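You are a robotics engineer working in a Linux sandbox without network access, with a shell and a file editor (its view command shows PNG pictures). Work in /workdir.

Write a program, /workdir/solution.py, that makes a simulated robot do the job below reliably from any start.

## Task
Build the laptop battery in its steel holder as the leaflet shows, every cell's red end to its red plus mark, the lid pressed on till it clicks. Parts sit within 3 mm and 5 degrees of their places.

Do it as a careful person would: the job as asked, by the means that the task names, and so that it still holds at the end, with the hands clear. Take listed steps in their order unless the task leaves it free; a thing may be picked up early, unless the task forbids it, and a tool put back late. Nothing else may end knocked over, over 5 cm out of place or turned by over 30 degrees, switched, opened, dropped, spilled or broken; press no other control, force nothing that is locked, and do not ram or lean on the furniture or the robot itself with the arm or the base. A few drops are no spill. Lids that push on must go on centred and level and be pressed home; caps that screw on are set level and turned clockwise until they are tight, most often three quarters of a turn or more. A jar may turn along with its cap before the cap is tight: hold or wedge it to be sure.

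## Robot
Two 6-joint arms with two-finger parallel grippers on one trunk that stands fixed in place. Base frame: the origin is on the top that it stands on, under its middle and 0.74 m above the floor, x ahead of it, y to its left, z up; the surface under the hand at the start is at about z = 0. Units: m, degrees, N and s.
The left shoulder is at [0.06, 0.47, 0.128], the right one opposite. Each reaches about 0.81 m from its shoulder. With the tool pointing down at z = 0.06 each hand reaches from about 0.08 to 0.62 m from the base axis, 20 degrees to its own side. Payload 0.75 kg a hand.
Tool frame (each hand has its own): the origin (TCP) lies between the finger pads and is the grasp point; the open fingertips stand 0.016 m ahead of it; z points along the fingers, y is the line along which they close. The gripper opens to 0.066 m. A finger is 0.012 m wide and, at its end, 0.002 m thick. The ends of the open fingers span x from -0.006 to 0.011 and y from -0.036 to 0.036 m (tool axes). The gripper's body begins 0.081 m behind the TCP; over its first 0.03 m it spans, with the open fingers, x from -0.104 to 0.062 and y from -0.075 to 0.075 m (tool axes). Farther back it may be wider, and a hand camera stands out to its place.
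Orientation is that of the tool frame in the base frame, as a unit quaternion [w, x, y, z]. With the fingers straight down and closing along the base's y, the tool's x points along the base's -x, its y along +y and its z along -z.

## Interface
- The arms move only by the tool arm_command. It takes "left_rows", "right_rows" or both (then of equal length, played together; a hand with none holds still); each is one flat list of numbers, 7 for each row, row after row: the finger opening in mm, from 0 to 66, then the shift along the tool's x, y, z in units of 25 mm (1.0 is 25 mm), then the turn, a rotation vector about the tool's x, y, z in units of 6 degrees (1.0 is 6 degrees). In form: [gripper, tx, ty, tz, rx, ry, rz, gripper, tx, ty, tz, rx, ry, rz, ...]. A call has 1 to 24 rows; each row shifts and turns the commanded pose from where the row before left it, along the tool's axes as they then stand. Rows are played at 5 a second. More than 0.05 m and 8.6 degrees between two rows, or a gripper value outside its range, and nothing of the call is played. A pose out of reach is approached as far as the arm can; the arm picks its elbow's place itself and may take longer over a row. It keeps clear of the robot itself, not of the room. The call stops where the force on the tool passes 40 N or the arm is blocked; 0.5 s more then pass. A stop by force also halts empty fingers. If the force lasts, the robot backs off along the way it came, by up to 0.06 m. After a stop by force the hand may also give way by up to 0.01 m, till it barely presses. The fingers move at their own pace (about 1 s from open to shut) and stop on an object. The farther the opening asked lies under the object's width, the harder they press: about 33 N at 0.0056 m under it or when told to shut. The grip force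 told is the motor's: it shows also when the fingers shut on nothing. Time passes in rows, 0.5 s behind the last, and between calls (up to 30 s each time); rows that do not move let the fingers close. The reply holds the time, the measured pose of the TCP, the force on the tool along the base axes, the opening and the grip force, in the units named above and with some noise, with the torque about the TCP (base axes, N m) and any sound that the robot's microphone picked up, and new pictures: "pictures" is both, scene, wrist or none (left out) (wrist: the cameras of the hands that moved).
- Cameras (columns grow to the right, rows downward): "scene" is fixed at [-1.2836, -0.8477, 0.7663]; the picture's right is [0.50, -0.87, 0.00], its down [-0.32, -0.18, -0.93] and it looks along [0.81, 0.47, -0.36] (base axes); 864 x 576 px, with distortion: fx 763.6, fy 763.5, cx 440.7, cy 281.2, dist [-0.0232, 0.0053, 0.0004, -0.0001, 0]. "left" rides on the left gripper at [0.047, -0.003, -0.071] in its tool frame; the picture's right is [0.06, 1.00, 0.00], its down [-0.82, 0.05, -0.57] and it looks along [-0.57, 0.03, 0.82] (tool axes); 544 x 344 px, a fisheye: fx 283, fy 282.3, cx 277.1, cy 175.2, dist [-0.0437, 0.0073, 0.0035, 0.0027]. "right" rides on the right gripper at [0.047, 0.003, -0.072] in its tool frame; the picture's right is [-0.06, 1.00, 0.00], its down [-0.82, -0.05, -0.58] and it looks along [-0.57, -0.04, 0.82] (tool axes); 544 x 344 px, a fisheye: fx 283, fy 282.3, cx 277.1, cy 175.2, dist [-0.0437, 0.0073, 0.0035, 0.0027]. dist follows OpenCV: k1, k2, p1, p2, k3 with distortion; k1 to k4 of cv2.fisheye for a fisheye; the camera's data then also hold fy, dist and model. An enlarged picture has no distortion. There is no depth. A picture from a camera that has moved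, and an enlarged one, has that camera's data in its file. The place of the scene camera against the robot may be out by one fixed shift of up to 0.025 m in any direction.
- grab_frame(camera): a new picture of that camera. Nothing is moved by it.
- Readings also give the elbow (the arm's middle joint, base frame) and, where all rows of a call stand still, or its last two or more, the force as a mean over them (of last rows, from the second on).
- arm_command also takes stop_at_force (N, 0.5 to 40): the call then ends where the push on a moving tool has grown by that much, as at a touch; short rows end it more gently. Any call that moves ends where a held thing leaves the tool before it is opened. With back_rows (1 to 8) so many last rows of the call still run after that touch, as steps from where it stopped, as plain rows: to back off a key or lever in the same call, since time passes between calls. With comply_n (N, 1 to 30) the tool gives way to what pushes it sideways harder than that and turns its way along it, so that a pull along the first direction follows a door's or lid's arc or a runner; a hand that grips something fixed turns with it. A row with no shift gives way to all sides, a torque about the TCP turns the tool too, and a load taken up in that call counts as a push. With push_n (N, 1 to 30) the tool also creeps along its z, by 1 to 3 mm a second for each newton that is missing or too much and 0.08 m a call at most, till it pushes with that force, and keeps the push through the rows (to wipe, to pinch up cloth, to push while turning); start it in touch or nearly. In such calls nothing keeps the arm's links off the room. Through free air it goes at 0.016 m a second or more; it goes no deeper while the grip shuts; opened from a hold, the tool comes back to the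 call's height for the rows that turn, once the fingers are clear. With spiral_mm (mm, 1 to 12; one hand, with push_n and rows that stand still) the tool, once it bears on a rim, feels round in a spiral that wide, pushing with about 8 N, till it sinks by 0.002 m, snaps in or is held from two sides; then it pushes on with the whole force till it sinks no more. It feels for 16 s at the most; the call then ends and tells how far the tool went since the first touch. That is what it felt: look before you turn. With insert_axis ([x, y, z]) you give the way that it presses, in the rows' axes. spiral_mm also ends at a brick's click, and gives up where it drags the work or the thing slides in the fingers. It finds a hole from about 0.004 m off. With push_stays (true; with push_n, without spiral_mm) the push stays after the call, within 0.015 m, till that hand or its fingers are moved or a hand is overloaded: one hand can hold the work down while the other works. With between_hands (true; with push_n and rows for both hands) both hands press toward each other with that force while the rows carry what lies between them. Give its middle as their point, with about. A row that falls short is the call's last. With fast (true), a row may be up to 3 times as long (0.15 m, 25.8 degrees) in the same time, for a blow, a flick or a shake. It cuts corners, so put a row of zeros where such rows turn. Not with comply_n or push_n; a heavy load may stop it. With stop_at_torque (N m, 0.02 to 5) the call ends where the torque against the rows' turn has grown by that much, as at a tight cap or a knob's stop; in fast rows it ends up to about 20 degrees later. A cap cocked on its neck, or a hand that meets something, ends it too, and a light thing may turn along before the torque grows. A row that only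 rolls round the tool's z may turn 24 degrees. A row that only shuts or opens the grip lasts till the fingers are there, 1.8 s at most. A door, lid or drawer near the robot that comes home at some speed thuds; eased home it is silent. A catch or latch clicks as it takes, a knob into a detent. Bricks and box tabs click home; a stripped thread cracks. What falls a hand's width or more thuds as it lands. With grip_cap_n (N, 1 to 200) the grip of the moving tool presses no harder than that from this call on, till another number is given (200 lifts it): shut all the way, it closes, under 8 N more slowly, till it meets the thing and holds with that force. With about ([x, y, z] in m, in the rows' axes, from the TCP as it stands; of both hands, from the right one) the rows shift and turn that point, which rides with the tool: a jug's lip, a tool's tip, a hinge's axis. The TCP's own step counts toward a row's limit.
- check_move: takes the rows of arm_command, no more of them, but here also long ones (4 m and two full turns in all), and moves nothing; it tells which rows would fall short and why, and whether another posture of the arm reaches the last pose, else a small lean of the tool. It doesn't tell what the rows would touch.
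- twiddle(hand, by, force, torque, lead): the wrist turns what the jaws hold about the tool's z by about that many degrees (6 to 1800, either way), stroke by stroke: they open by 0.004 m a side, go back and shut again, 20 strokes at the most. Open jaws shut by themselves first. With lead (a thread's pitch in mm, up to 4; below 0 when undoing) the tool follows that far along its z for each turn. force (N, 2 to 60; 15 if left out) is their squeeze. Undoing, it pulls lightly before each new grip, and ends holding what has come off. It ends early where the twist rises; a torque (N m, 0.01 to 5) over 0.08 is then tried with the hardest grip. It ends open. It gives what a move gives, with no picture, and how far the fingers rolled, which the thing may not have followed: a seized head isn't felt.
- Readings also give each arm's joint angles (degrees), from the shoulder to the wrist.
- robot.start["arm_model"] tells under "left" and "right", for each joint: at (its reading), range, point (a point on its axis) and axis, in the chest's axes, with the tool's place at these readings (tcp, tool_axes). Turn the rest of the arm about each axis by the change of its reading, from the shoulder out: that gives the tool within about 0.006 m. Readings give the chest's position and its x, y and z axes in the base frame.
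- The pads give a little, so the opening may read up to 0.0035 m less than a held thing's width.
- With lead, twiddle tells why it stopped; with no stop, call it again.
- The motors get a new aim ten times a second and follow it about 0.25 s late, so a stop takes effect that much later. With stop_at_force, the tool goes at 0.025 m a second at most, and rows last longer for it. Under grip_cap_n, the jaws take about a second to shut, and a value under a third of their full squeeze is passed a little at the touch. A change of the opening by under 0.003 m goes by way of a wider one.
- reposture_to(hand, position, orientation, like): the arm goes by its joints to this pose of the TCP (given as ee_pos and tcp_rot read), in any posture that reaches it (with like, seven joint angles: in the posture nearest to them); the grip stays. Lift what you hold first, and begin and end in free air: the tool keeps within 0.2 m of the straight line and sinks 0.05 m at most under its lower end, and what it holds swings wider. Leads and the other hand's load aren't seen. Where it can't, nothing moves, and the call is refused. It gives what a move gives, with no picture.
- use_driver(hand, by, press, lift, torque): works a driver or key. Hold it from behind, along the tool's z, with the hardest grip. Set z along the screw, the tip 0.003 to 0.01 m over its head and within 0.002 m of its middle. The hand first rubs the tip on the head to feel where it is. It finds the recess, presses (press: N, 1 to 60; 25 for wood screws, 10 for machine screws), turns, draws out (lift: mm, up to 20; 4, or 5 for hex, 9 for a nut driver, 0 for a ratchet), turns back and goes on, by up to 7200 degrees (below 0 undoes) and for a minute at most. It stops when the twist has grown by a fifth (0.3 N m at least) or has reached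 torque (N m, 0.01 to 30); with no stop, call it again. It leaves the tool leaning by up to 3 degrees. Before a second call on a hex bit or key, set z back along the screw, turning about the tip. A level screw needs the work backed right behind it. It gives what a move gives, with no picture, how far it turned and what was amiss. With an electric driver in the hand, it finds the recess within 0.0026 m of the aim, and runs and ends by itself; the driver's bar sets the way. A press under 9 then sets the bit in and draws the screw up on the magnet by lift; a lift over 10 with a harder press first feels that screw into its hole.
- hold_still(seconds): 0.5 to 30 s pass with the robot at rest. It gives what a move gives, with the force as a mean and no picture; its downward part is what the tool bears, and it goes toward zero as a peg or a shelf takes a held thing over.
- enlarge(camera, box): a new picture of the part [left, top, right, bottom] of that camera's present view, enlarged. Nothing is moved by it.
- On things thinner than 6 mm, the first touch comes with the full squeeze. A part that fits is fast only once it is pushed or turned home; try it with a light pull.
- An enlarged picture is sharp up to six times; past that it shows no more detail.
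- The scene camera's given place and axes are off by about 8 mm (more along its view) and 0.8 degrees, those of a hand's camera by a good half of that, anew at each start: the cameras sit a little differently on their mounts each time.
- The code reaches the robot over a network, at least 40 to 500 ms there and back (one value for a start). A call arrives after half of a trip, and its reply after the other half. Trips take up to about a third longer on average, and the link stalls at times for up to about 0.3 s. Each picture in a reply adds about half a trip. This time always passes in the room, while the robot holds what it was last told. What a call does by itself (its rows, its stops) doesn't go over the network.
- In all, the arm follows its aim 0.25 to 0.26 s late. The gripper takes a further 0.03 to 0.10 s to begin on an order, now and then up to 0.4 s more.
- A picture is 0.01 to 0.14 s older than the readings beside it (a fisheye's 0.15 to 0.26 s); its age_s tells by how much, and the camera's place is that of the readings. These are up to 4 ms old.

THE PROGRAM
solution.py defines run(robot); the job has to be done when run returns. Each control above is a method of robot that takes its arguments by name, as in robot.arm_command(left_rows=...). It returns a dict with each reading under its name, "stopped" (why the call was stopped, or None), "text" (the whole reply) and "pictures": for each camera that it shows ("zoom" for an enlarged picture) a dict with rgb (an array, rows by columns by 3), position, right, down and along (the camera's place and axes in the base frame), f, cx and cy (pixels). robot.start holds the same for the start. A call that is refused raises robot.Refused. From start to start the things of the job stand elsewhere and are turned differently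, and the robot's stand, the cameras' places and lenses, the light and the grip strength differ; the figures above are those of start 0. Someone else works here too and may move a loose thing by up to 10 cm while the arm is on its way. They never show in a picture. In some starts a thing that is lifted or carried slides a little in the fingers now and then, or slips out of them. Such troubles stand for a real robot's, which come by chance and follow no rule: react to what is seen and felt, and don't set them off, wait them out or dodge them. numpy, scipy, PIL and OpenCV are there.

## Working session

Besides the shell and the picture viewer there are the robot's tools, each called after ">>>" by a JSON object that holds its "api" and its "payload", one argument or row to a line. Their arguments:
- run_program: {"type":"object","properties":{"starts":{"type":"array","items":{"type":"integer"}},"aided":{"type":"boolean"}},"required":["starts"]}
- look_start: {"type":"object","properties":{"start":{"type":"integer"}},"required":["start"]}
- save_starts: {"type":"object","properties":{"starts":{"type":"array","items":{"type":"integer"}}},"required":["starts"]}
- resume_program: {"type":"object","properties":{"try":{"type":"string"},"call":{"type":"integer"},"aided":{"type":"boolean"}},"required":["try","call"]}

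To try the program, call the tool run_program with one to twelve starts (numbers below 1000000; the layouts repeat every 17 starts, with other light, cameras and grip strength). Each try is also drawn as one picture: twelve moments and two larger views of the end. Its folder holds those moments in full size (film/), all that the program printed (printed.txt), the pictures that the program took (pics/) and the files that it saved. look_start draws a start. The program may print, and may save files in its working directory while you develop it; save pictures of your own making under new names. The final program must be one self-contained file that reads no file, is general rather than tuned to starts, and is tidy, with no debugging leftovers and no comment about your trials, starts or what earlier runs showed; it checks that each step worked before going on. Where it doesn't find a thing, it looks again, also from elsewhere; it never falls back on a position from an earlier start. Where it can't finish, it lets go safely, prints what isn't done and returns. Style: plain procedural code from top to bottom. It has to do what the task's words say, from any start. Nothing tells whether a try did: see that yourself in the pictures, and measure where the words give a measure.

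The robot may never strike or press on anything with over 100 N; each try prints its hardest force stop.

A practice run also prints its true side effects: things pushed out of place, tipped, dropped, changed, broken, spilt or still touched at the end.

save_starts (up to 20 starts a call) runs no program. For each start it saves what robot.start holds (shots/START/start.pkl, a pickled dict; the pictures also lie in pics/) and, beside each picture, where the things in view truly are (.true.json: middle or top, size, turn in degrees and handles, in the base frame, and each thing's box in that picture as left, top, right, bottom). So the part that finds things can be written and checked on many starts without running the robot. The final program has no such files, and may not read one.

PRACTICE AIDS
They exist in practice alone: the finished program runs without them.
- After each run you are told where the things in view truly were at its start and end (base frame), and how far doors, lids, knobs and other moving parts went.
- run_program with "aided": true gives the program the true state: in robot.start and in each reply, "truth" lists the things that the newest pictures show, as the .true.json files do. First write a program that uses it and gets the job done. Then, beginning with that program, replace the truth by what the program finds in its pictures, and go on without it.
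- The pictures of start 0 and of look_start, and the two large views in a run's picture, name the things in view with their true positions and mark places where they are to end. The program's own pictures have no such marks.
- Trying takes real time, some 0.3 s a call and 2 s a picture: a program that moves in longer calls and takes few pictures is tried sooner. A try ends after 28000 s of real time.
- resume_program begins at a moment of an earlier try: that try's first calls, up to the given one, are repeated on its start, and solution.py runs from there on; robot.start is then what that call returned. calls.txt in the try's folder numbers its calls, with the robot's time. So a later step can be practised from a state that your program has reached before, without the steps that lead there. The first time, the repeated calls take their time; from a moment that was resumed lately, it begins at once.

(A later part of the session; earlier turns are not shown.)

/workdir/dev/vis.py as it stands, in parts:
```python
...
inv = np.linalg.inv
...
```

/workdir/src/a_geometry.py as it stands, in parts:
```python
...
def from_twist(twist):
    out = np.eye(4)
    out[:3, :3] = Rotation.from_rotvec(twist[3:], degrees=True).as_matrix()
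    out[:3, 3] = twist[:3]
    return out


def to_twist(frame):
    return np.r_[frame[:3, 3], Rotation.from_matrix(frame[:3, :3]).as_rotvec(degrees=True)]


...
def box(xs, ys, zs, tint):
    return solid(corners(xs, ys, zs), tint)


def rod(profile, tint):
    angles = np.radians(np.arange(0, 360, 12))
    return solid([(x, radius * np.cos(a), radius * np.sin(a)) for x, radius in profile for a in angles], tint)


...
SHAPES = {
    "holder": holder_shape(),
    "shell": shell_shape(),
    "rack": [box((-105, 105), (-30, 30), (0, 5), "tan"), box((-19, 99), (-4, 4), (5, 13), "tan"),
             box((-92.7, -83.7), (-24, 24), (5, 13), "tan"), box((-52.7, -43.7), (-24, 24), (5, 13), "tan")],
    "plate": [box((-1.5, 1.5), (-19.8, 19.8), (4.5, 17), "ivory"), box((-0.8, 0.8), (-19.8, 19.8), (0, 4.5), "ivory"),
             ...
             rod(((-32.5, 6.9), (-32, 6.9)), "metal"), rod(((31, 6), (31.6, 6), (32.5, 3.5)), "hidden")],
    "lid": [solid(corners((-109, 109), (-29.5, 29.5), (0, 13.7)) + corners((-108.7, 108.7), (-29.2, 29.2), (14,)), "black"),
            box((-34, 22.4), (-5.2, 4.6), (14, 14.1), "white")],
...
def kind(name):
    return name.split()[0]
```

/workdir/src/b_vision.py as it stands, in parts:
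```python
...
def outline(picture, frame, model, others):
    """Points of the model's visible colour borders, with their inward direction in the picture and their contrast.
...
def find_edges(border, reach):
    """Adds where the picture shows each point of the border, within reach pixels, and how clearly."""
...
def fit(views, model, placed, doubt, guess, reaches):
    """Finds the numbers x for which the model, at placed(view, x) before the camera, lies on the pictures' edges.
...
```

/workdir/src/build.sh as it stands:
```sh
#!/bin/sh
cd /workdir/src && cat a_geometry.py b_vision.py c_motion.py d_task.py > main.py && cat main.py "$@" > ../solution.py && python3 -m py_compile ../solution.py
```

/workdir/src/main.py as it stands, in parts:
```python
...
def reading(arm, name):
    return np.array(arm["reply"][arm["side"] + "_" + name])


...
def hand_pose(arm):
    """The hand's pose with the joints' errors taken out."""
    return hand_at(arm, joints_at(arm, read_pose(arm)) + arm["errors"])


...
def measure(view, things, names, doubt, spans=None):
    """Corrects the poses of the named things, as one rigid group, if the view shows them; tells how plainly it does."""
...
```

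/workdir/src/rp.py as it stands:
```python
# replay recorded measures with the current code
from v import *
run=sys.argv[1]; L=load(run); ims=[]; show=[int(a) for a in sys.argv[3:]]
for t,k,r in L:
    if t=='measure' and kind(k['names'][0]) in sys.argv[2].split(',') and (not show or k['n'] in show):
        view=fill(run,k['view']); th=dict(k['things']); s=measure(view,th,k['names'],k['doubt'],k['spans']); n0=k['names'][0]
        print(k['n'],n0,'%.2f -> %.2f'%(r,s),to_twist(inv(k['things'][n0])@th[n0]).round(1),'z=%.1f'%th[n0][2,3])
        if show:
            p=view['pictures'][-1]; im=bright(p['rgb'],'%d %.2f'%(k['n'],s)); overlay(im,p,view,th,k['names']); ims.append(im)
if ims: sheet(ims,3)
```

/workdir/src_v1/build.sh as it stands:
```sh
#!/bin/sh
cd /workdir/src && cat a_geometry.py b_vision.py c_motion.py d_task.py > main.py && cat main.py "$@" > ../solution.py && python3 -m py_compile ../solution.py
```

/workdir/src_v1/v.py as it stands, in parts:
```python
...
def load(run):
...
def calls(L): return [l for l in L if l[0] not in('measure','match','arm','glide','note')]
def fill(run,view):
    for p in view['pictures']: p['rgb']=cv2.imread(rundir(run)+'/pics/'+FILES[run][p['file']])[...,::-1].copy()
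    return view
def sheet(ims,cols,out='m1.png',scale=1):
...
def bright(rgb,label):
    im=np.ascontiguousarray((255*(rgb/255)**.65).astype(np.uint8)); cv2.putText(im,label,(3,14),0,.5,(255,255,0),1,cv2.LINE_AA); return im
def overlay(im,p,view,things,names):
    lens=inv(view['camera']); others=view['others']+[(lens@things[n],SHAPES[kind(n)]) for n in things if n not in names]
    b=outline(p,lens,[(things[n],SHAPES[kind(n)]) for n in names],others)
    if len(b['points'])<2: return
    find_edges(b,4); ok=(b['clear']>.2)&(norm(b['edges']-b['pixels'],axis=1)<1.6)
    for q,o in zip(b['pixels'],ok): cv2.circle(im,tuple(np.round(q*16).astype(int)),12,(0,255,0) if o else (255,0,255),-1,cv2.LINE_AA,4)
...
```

View /workdir/pics/m1.png

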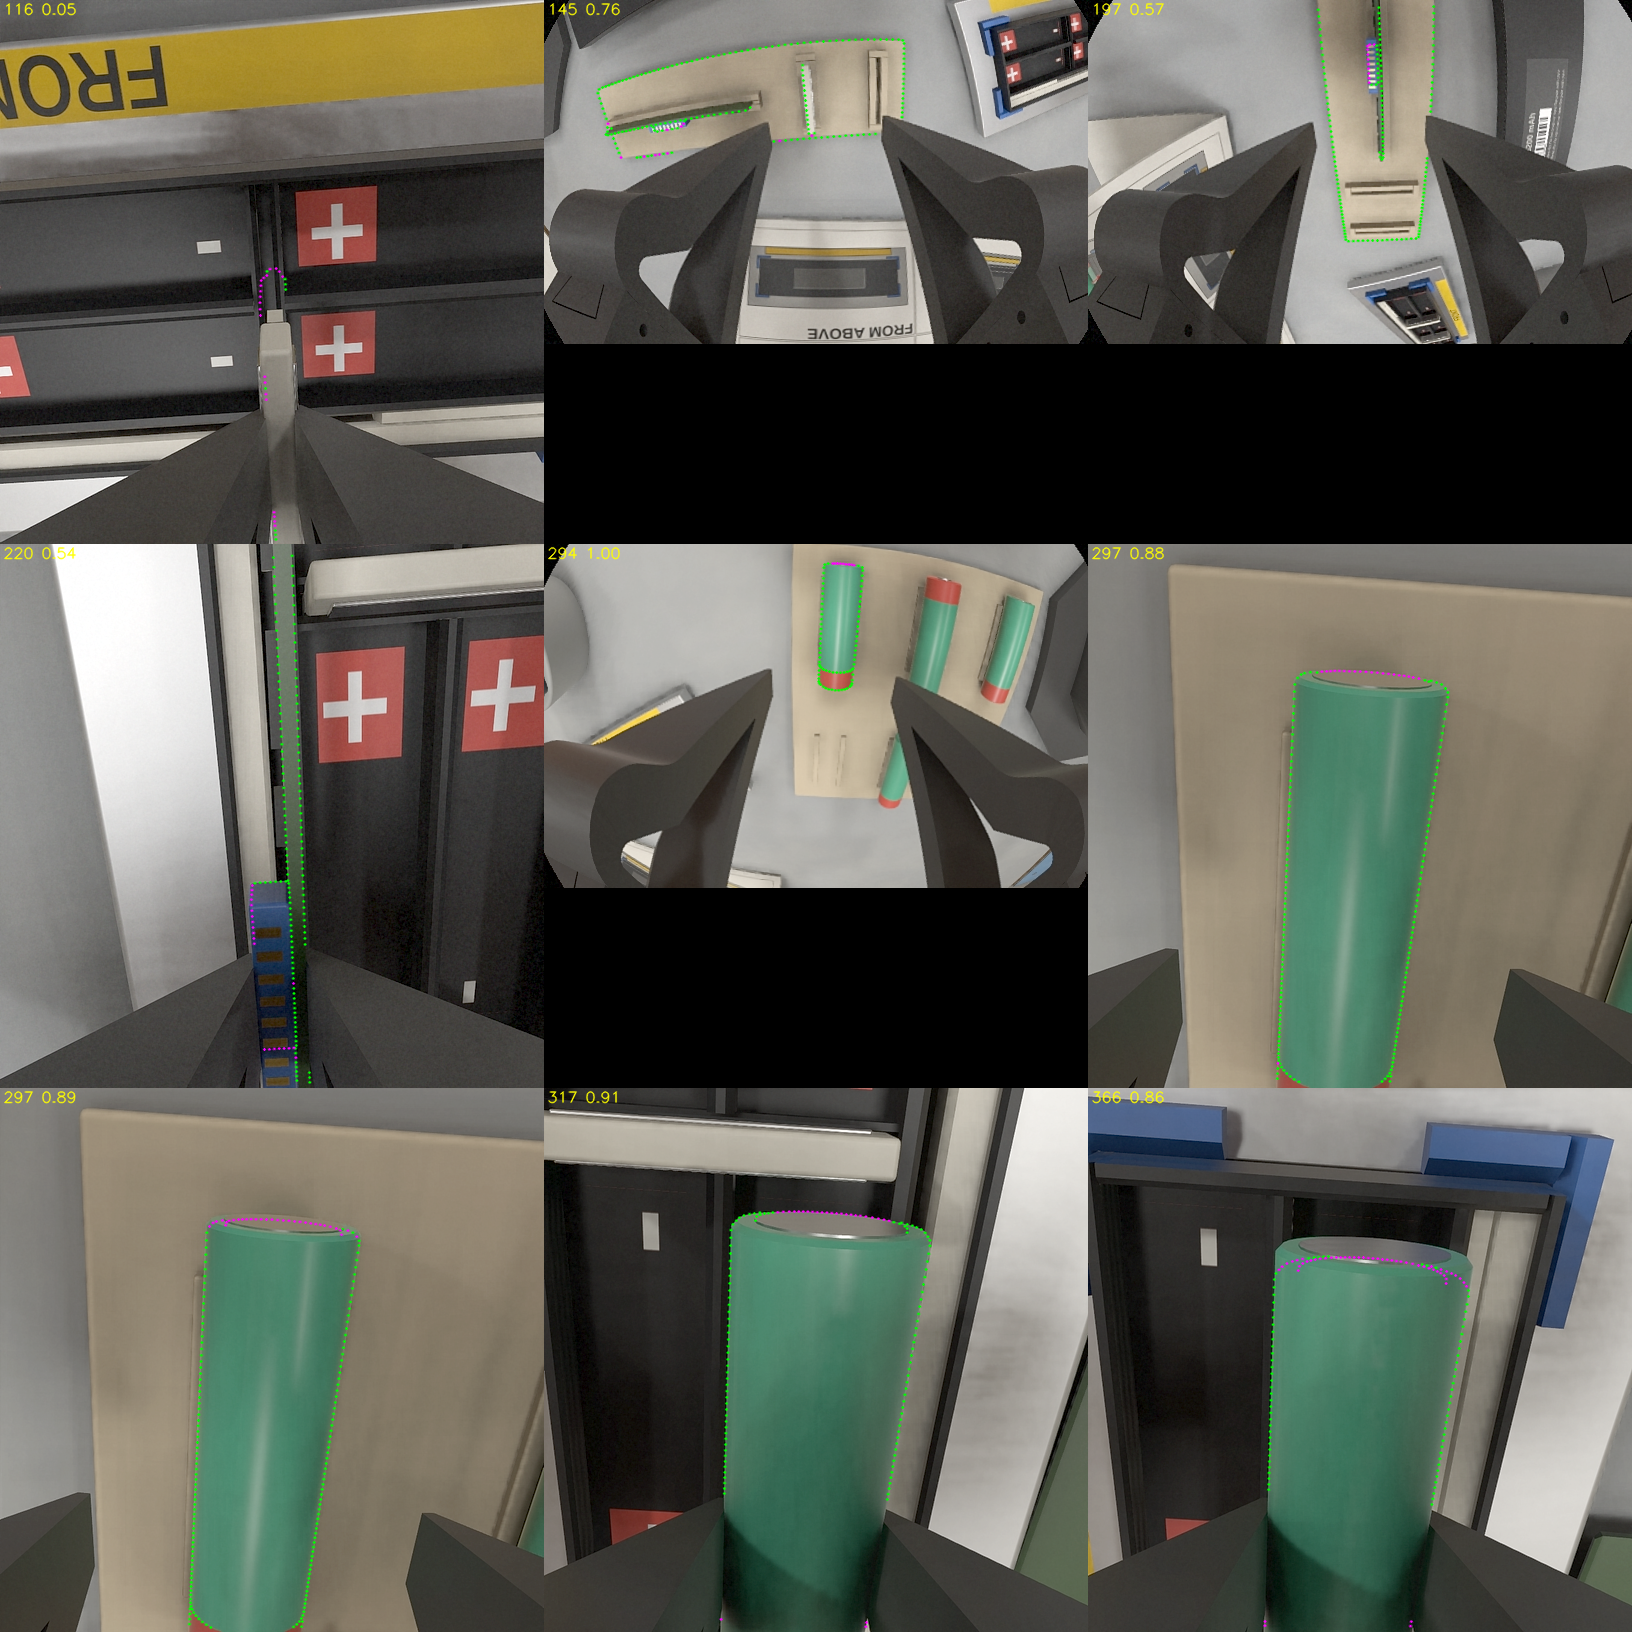

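```bash
cd /workdir/src && cat > dims.py <<'E'
from v import *
def cell(p): return [rod(((p['a'],p['r']-.6),(p['a']+.6,p['r']),(p['b'],p['r'])),"green"), rod(((p['b'],p['r']+p['dr']),(p['c']-.3,p['r']+p['dr']),(p['c'],p['r']-.3)),"red"), rod(((p['a']-p['t'],p['d']),(p['a'],p['d'])),"metal"), rod(((p['c'],8.5),(32.3,8.4)),"hidden")]
def rack(p): return [box((-p['l'],p['l']),(-p['w'],p['w']),(0,p['h']),"tan")]
def board(p): return [box((-55,55),(-p['t'],p['t']),(0,16),"olive"), box((-p['l'],p['l']),(p['y0'],p['y1']),(p['z0'],p['z1']),"blue")]
def cost(recs,shape,doubt):
    c=[]
    for rec in recs:
        view,P=rec['view'],rec['P']; lens=inv(view['camera']); model=[(np.eye(4),shape)]
        rec['x']=x=fit([view],model,lambda _,x:lens@P@from_twist(x),doubt,rec['x'],(3,2))
        b=outline(view['pictures'][-1],lens@P@from_twist(x),model,view['others']); find_edges(b,4)
        m=norm(b['edges']-b['pixels'],axis=1); c.append(np.average(np.where(b['clear']>.3,m**2/(m**2+1),1),weights=b['worth']))
    return np.mean(c)
def go(kd,fn,p,steps,doubt,z,ns):
    recs=[]
    for run,nn in ns.items():
        seen=set()
        for t,k,r in load(run):
            if t=='measure' and kind(k['names'][0])==kd and k['n'] in nn and k['n'] not in seen:
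                seen.add(k['n']); view=fill(run,k['view']); th=dict(k['things']); SHAPES[kd]=fn(p); measure(view,th,k['names'],k['doubt'],(4,2,0,0,0,0) if kd!='rack' else k['spans'])
                P=th[k['names'][0]].copy()
                if z is not None and P[2,3]<20: P[2,3]=z
                recs.append(dict(view=view,P=P,x=np.zeros(6)))
    cost(recs,fn(p),doubt)
    for it in range(2):
        for k,s in steps.items():
            vs=p[k]+s*np.array([-2,-1,0,1,2])/(1+it); cs=[cost(recs,fn({**p,k:v}),doubt) for v in vs]; p[k]=round(vs[np.argmin(cs)],2)
        print(p,min(cs))
    print(np.array([r['x'] for r in recs]))
    ims=[]
    for r in recs[:6]:
        SHAPES[kd]=fn(p); q=r['view']['pictures'][-1]; im=bright(q['rgb'],''); overlay(im,q,r['view'],{kd:r['P']@from_twist(r['x'])},[kd]); ims.append(im)
    return ims
if sys.argv[1]=='cell': sheet(go('cell',cell,dict(a=-32.3,b=20.5,c=31,r=9,dr=0.05,d=6.9,t=.15),dict(b=.3,c=.3,r=.05,d=.2),(3,3,1,.01,.3,2),14,{'14:0':(297,346,395,294,343),'14:2':(223,220)}),3)
else:
    a=go('rack',rack,dict(l=105,w=30,h=5),dict(l=.5,w=.3),(3,3,.02,.1,.1,2),0,{'14:0':(145,148,197,200)})
    sheet(go('board',board,dict(t=.8,l=9.8,y0=.8,y1=5.3,z0=9,z1=16.4),dict(y1=.15,l=.2,z0=.5,y0=.15,z1=.3),(3,1,.3,1,.5,2),5,{'14:0':(200,217,220)}),3,'m2.png')
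E
python3 dims.py cell & python3 dims.py x; wait
```

```text
{'l': np.float64(104.0), 'w': np.float64(29.4), 'h': 5} 0.15843684205039354
{'l': np.float64(103.75), 'w': np.float64(29.55), 'h': 5} 0.1346673168284782
[[-1.01 -0.51 -0.   -0.    0.01 -0.07]
 [-1.4  -0.55 -0.   -0.    0.   -0.02]
 [ 1.35  0.06 -0.    0.   -0.01  0.02]
 [ 0.18 -0.09 -0.    0.    0.06  0.05]]
{'t': 0.8, 'l': np.float64(9.4), 'y0': np.float64(0.95), 'y1': np.float64(5.6), 'z0': np.float64(9.5), 'z1': np.float64(16.4)} 0.150018935208834
{'t': 0.8, 'l': np.float64(9.4), 'y0': np.float64(0.88), 'y1': np.float64(5.68), 'z0': np.float64(9.5), 'z1': np.float64(16.4)} 0.11741059865506748
[[ 1.13 -0.31 -0.06 -1.19  0.02 -0.01]
 [ 0.6  -0.03 -0.04  0.06 -0.01  0.07]
 [ 0.54 -0.06 -0.01 -0.06  0.    0.09]]
{'a': -32.3, 'b': np.float64(20.5), 'c': np.float64(30.7), 'r': np.float64(8.95), 'dr': 0.05, 'd': np.float64(7.3), 't': 0.15} 0.25046262773598066
{'a': -32.3, 'b': np.float64(20.5), 'c': np.float64(30.85), 'r': np.float64(8.95), 'dr': 0.05, 'd': np.float64(7.5), 't': 0.15} 0.2419268904307226
[[-0.18 -0.02 -0.05 -0.   -0.01  0.02]
 [-0.16 -0.03  0.03 -0.    0.14  0.01]
 [-0.16 -0.01 -0.1   0.   -0.01  0.03]
 [-0.14 -0.02  0.29 -0.    0.09  0.  ]
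 [-0.13 -0.02  0.2  -0.    0.09  0.  ]
 [-0.35 -0.08 -0.67  0.    0.02 -0.06]
 [-0.09 -0.01 -0.7   0.   -0.01 -0.03]]
```

View /workdir/pics/m2.png

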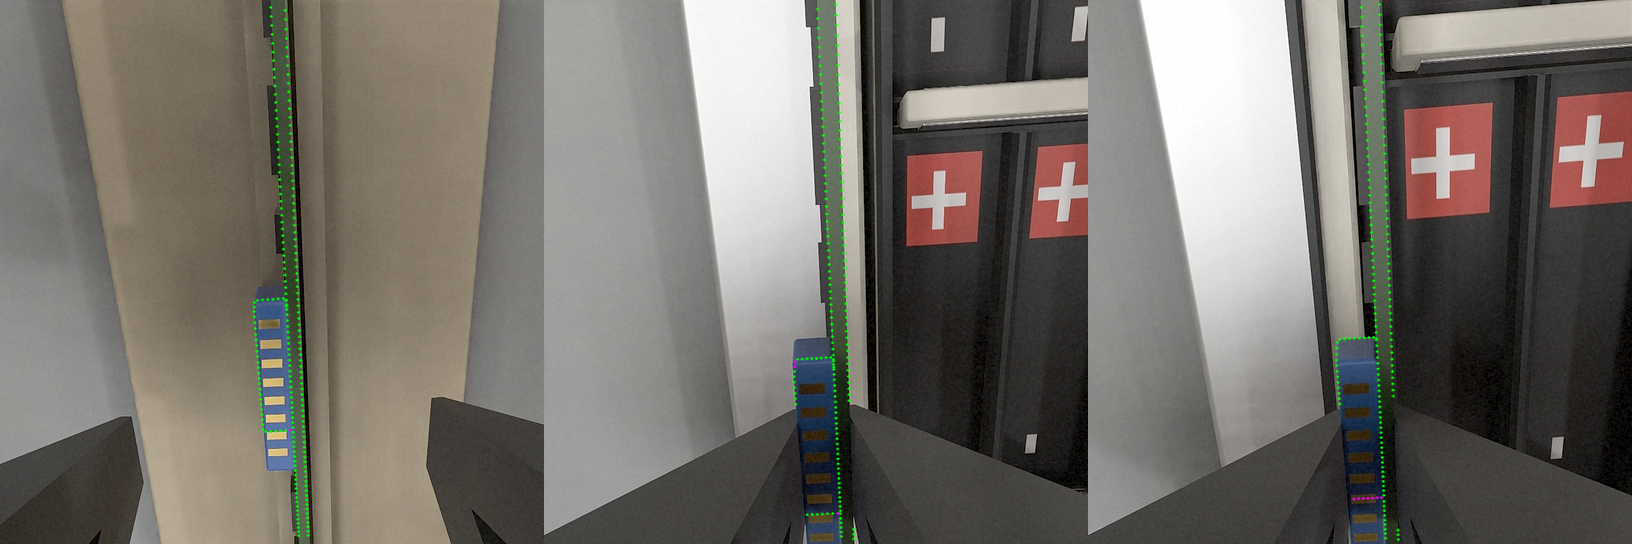

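```bash
cd /workdir/src && sed -i "s/dict(t=.8,l=9.8,y0=.8,y1=5.3,z0=9,z1=16.4)/dict(t=.8,l=12,y0=.8,y1=5.7,z0=9.5,z1=16.5)/; s/^    a=go('rack'.*/    pass/" dims.py && python3 dims.py x && python3 -c "
import cv2,numpy as np
a=cv2.imread('../pics/m1.png'); b=cv2.imread('../pics/m2.png'); cv2.imwrite('../pics/m2.png',np.vstack([a[:544],b]))"
```

```text
{'t': 0.8, 'l': np.float64(12.0), 'y0': np.float64(0.8), 'y1': np.float64(5.55), 'z0': np.float64(9.5), 'z1': np.float64(16.5)} 0.1335628879463482
{'t': 0.8, 'l': np.float64(12.0), 'y0': np.float64(0.88), 'y1': np.float64(5.62), 'z0': np.float64(9.5), 'z1': np.float64(16.65)} 0.09585396594455692
[[ 0.74 -0.33 -0.04 -1.19  0.01  0.02]
 [ 0.08 -0.03 -0.04  0.02 -0.02  0.05]
 [ 0.05 -0.05 -0.04 -0.12 -0.04  0.06]]
```

View /workdir/pics/m2.png

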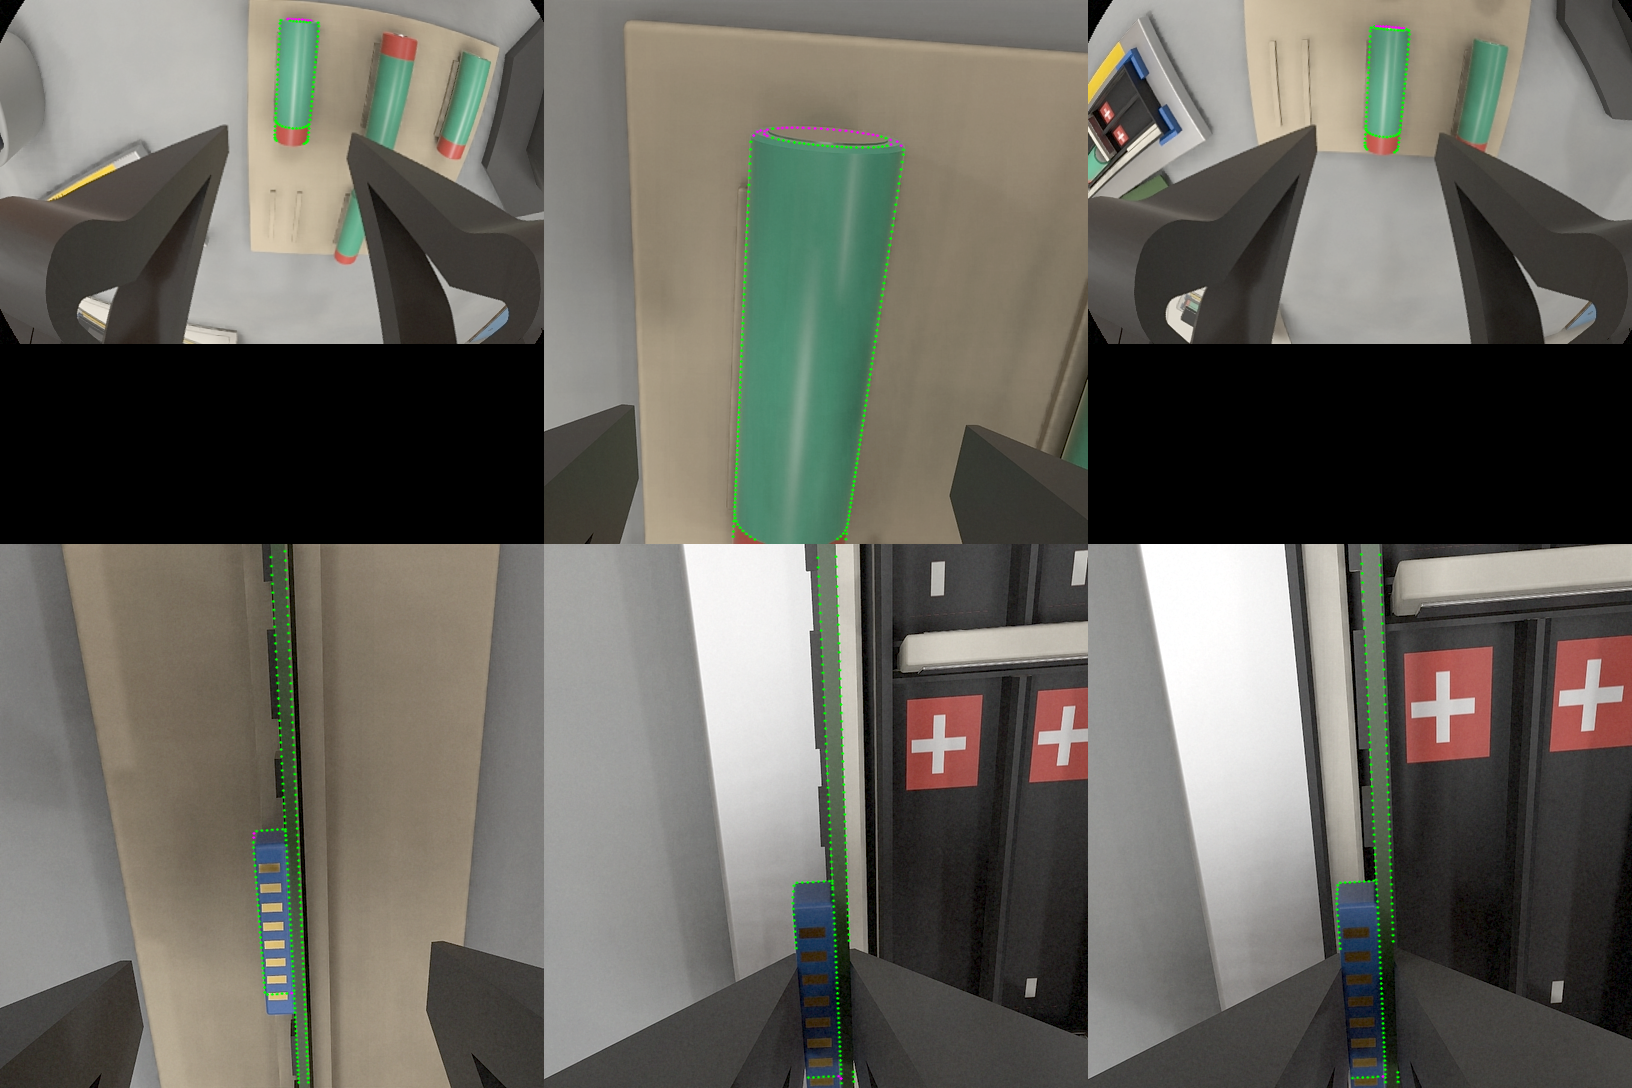

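```bash
cd /workdir/src && sed -i "s/l=12,y0/l=13.6,y0/" dims.py && python3 dims.py x && python3 - <<'E'
s=open('a_geometry.py').read()
a=s.index('    "rack": [box'); b=s.index('    "lid": [solid')
s=s[:a]+'''    "rack": [box((-104, 104), (-29.6, 29.6), (0, 5), "tan"), box((-19, 99), (-4, 4), (5, 13), "tan"),
             box((-92.7, -83.7), (-24, 24), (5, 13), "tan"), box((-52.7, -43.7), (-24, 24), (5, 13), "tan")],
    "plate": [box((-1.5, 1.5), (-19.8, 19.8), (15, 17), "ivory"), box((-0.8, 0.8), (-19.8, 19.8), (0, 4.5), "ivory"),
              box((-1.5, 1.5), (-19.8, -17.8), (4.5, 15), "ivory"), box((-1.5, 1.5), (17.8, 19.8), (4.5, 15), "ivory"),
              box((-1.5, 1.5), (-17.8, 17.8), (4.5, 15), "steel")],
    "board": [box((-55, 55), (-0.8, 0.8), (0, 16), "olive"), box((-13.8, 13.8), (0.8, 5.6), (9.5, 16.5), "blue")],
    "cell": [rod(((-32.3, 8.4), (-31.7, 9), (20.5, 9)), "green"), rod(((20.5, 9), (31, 9)), "red"),
             rod(((-32.45, 7.4), (-32.3, 7.4)), "metal")],
'''+s[b:]
open('a_geometry.py','w').write(s)
E
./build.sh; python3 rp.py 14:0 board,plate,rack 145 148 143 165 195 200
```

```text
{'t': 0.8, 'l': np.float64(13.2), 'y0': np.float64(0.8), 'y1': np.float64(5.55), 'z0': np.float64(10.5), 'z1': np.float64(16.2)} 0.1043690655856007
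{'t': 0.8, 'l': np.float64(13.1), 'y0': np.float64(0.88), 'y1': np.float64(5.55), 'z0': np.float64(10.25), 'z1': np.float64(16.35)} 0.07990308259130242
[[ 1.17 -0.34 -0.01 -1.28 -0.03  0.02]
 [ 0.74 -0.03  0.02  0.03  0.01  0.05]
 [ 0.74 -0.05  0.03 -0.12  0.01  0.06]]
143 plate 1 0.51 -> 0.52 [ 0.2  0.4  0.1 -0.1 -0.   0.3] z=13.1
145 rack 0.81 -> 0.91 [ 4.1  4.9 -0.8 -0.2  0.   1. ] z=-0.8
148 rack 0.80 -> 0.79 [ 0.9 -0.4  0.4 -0.   0.3 -0. ] z=-1.2
148 plate 2 0.86 -> 0.63 [ 0.3 -0.1 -0.   0.   0.  -0. ] z=2.6
165 plate 2 0.60 -> 0.32 [ 0.  0. -0.  0.  0.  0.] z=58.5
195 plate 2 0.32 -> 0.03 [0. 0. 0. 0. 0. 0.] z=13.2
200 rack 0.81 -> 0.85 [-1.4 -0.   1.9 -0.8 -0.2  0. ] z=-0.2
200 board 0.61 -> 0.87 [ 0.   1.   0.2 -0.   0.  -0. ] z=3.4
```

View /workdir/pics/m1.png

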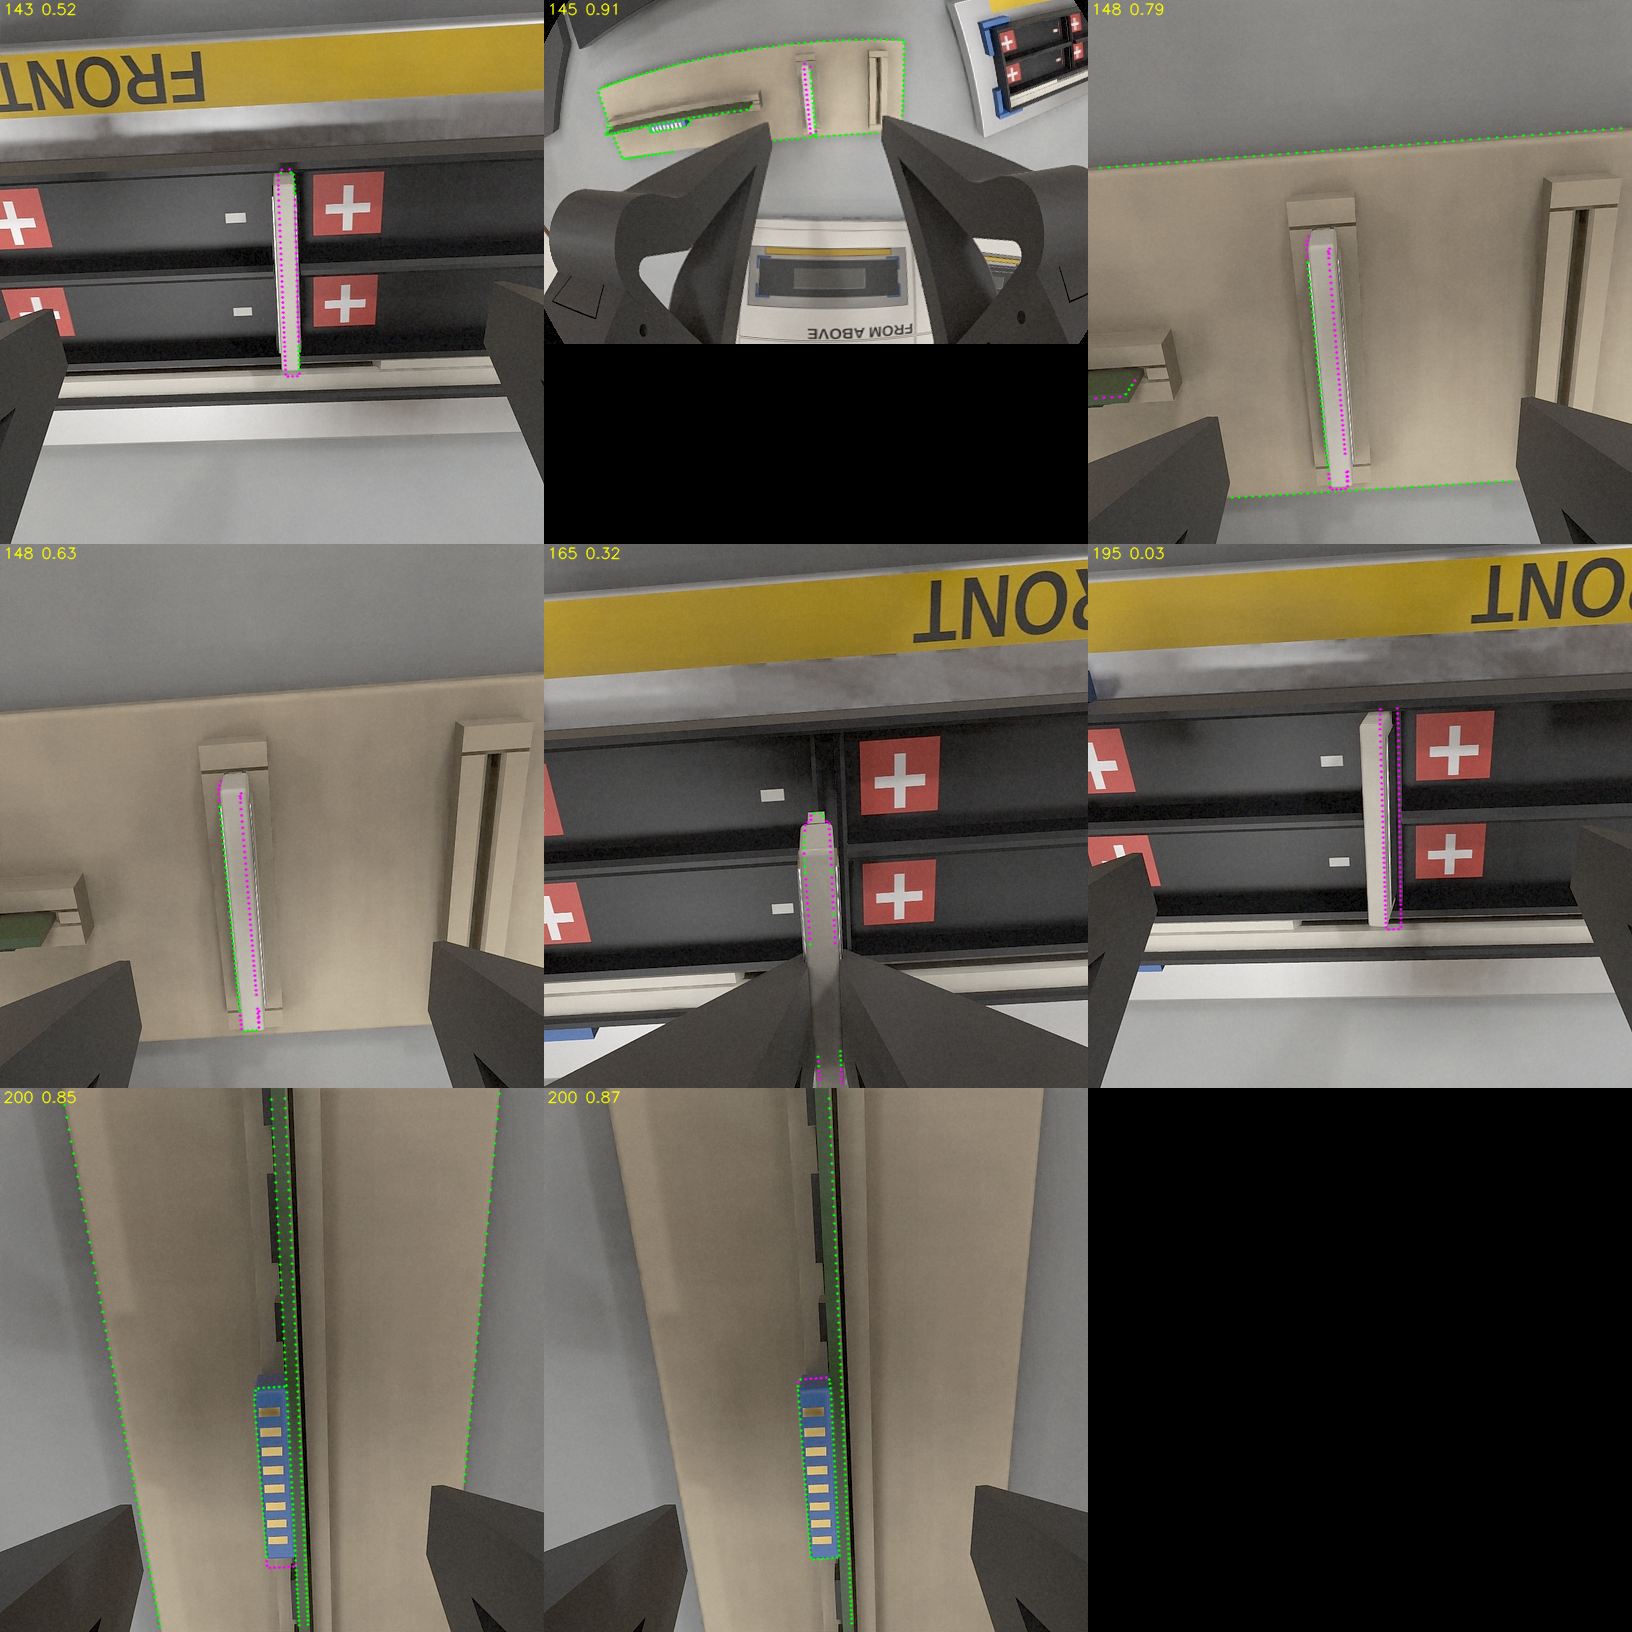

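```bash
cd /workdir/src && python3 - <<'E'
s=open('a_geometry.py').read()
s=s.replace('(-1.5, 1.5)','(-1.8, 1.8)').replace('box((-13.8, 13.8), (0.8, 5.6), (9.5, 16.5)','box((-13.1, 13.1), (0.8, 5.6), (10.2, 16.4)')
open('a_geometry.py','w').write(s)
E
./build.sh; cat > gl.py <<'E'
from v import *
run=sys.argv[1]; L=load(run); C=calls(L); want=[int(a) for a in sys.argv[2:]]
for t,k,r in L:
    if t=='glide' and (any(k['n0']<=w<=k['n'] for w in want) if want else abs(k['goal'][1,3])<130):
        a=k['arm']; rows=[]
        for n in range(k['n0'],k['n']+1):
            if C[n][0]=='arm_command': a['reply']=C[n][2]; e=to_twist(inv(k['goal'])@hand_pose(a)); rows.append([e[2],e[0],e[1],reading(a,'contact_force')[2]])
        print(k['n'],a['held'])
        for nm,v in zip('hxyF',np.array(rows).T): print(' ',nm,' '.join('%4.1f'%x for x in v))
E
python3 gl.py 14:0 136 188 233 283 333 381 430 480
```

```text
136 plate 1
  h 16.8 12.3  9.1  7.6  5.1  5.1  4.0  4.0  4.0  3.6  2.4  2.4  2.3  2.2  2.2  2.2  2.7
  x  0.4  1.7  0.7  0.8 -0.1 -0.4 -1.0 -1.0 -1.0 -0.9 -1.2 -0.6 -0.6 -0.6 -0.6 -0.6 -0.8
  y  2.4  1.5  0.2 -0.1 -0.9 -0.6 -1.0 -1.0 -0.8 -0.8 -0.2  0.6  0.6  0.7  0.8  0.9 -0.8
  F -0.1  0.2 -0.5 -0.2 -0.7  0.2 -0.8  0.4  1.7 -0.1  1.7  3.0  4.4  5.1  9.0  7.9 -0.4
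188 plate 2
  h 18.7 14.7 12.2  9.2  7.3  5.7  5.0  3.9  2.0  0.5 -0.4 -0.5 -0.6 -0.6 -1.0 -1.0 -1.0 -1.0 -1.1 -0.8
  x  2.7  1.8  1.9  0.8  0.4  0.1 -0.1  0.2  0.0  0.1 -0.1  0.1  0.1  0.1  0.4  0.5  0.5  0.5  0.7  0.5
  y  1.2 -0.2  0.5  0.6  0.3  0.2  0.0 -0.1  0.2  0.6  0.5  0.4  0.5  0.5  0.9  0.9  1.0  1.0  1.1  0.5
  F  0.9  0.7  0.6  0.6  0.7  1.6  1.3  1.7 -0.2  1.6  4.0  7.1  9.6 11.5 12.4 15.3 16.3 18.4 19.3  4.5
233 board
  h 20.8 10.2  8.8  8.6  8.1  7.9  7.9  7.7  7.8  7.8  7.8  7.8  8.4
  x  5.9  1.7  1.4  1.5  1.6  1.7  1.7  1.7  1.3  1.3  1.2  1.2 -2.3
  y  0.2  1.0  1.1  1.2  1.0  0.8  0.6  0.5  0.3  0.3  0.1  0.0  1.1
  F  0.6  0.2  4.6  4.5  5.7  7.5  8.7  9.8  8.7 11.3 12.4 13.0  6.9
283 cell 1
  h 17.2 12.2 10.7  8.0  7.0  6.6  5.8  4.6  3.9  4.0  3.9  3.8  3.8  3.8  3.4  3.5
  x  2.5  0.3  0.2 -0.0 -0.3 -0.4 -0.1 -0.2 -0.4 -0.4 -0.3 -0.3 -0.3 -0.3 -0.3 -0.6
  y -1.7 -1.0 -0.9  0.2  0.3  0.3  0.2  0.1  0.0  0.0  0.0  0.0 -0.0 -0.0  0.5  0.6
  F  0.5 -0.5  0.3 -0.7  0.3  0.7  0.6  0.7  8.9  7.8  8.0 12.7 12.6 13.8 14.9  2.4
333 cell 2
  h 18.7 14.6 10.7  8.4  6.3  6.0  5.5  5.1  4.0  3.9  3.8  3.9  3.8  3.7  3.6  3.7
  x  2.0  1.7  0.2  0.1  0.7  0.7  0.6  0.8  1.2  1.3  1.5  1.6  1.8  2.2  2.2  1.2
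  y -0.1 -0.0 -0.0 -0.1 -0.2 -0.3 -0.3 -0.4 -0.3 -0.3 -0.2 -0.2 -0.3 -0.4 -0.4 -0.3
  F  0.9  0.0  0.3  1.3  0.3  4.9  5.0  4.6  8.7 11.2 13.0 12.2 14.5 14.2 18.3  4.6
381 cell 3
  h 17.6 13.5 11.5 10.6  9.4  7.4  5.9  4.9  4.6  4.5  4.4  4.4  4.4  4.3  4.6
  x  2.9  1.8  1.7  1.9  2.0  2.4  1.7  1.4  1.4  1.4  1.5  1.9  2.4  2.9  0.5
  y -0.9 -0.1  0.1  0.1 -0.3 -0.1 -0.0 -0.2 -0.2 -0.2 -0.2 -0.3 -0.4 -0.5 -0.2
  F  0.2  0.1  3.9  6.1  5.9  5.2  5.2  6.6 11.7 11.9 16.3 18.2 20.5 22.4  5.2
433 cell 4
  h 11.2  8.9  8.5  7.3  7.3  6.8  6.0  4.9  4.8  4.6  4.4  4.1  3.4  3.4  3.4  3.3  3.3  4.1
  x  1.7  0.7  1.0  0.2  0.4  1.3  1.2  0.9  0.9  1.0  1.3  1.7  2.6  2.9  3.3  3.4  3.4  1.6
  y  0.2  0.1 -0.1  0.1  0.0 -0.3 -0.2 -0.2 -0.2 -0.3 -0.4 -0.4 -0.6 -0.7 -0.5 -0.5 -0.5 -0.5
  F -0.1 -0.1  0.0  0.1 -0.2  0.5 -0.2  3.7  4.4  3.9  5.4  4.6  8.6  8.9 10.4 11.5 12.5 -2.9
483 cell 5
  h 17.1 12.8  8.6  7.3  6.3  5.3  5.1  4.9  4.8  4.8  4.7  4.7  4.7  4.6  4.9
  x -1.1 -0.5  0.1 -0.4 -0.2 -0.3  0.2  0.7  0.9  1.0  1.0  1.1  1.0  1.1  1.0
  y -0.1  0.0 -0.0 -0.1  0.1 -0.3 -0.4 -0.6 -0.8 -0.9 -1.0 -1.0 -1.0 -1.0 -1.0
  F  0.4  0.4  0.6  1.2  0.4  2.4  9.2  9.1  7.9 12.0 13.8 17.2 17.6 19.0  4.9
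```

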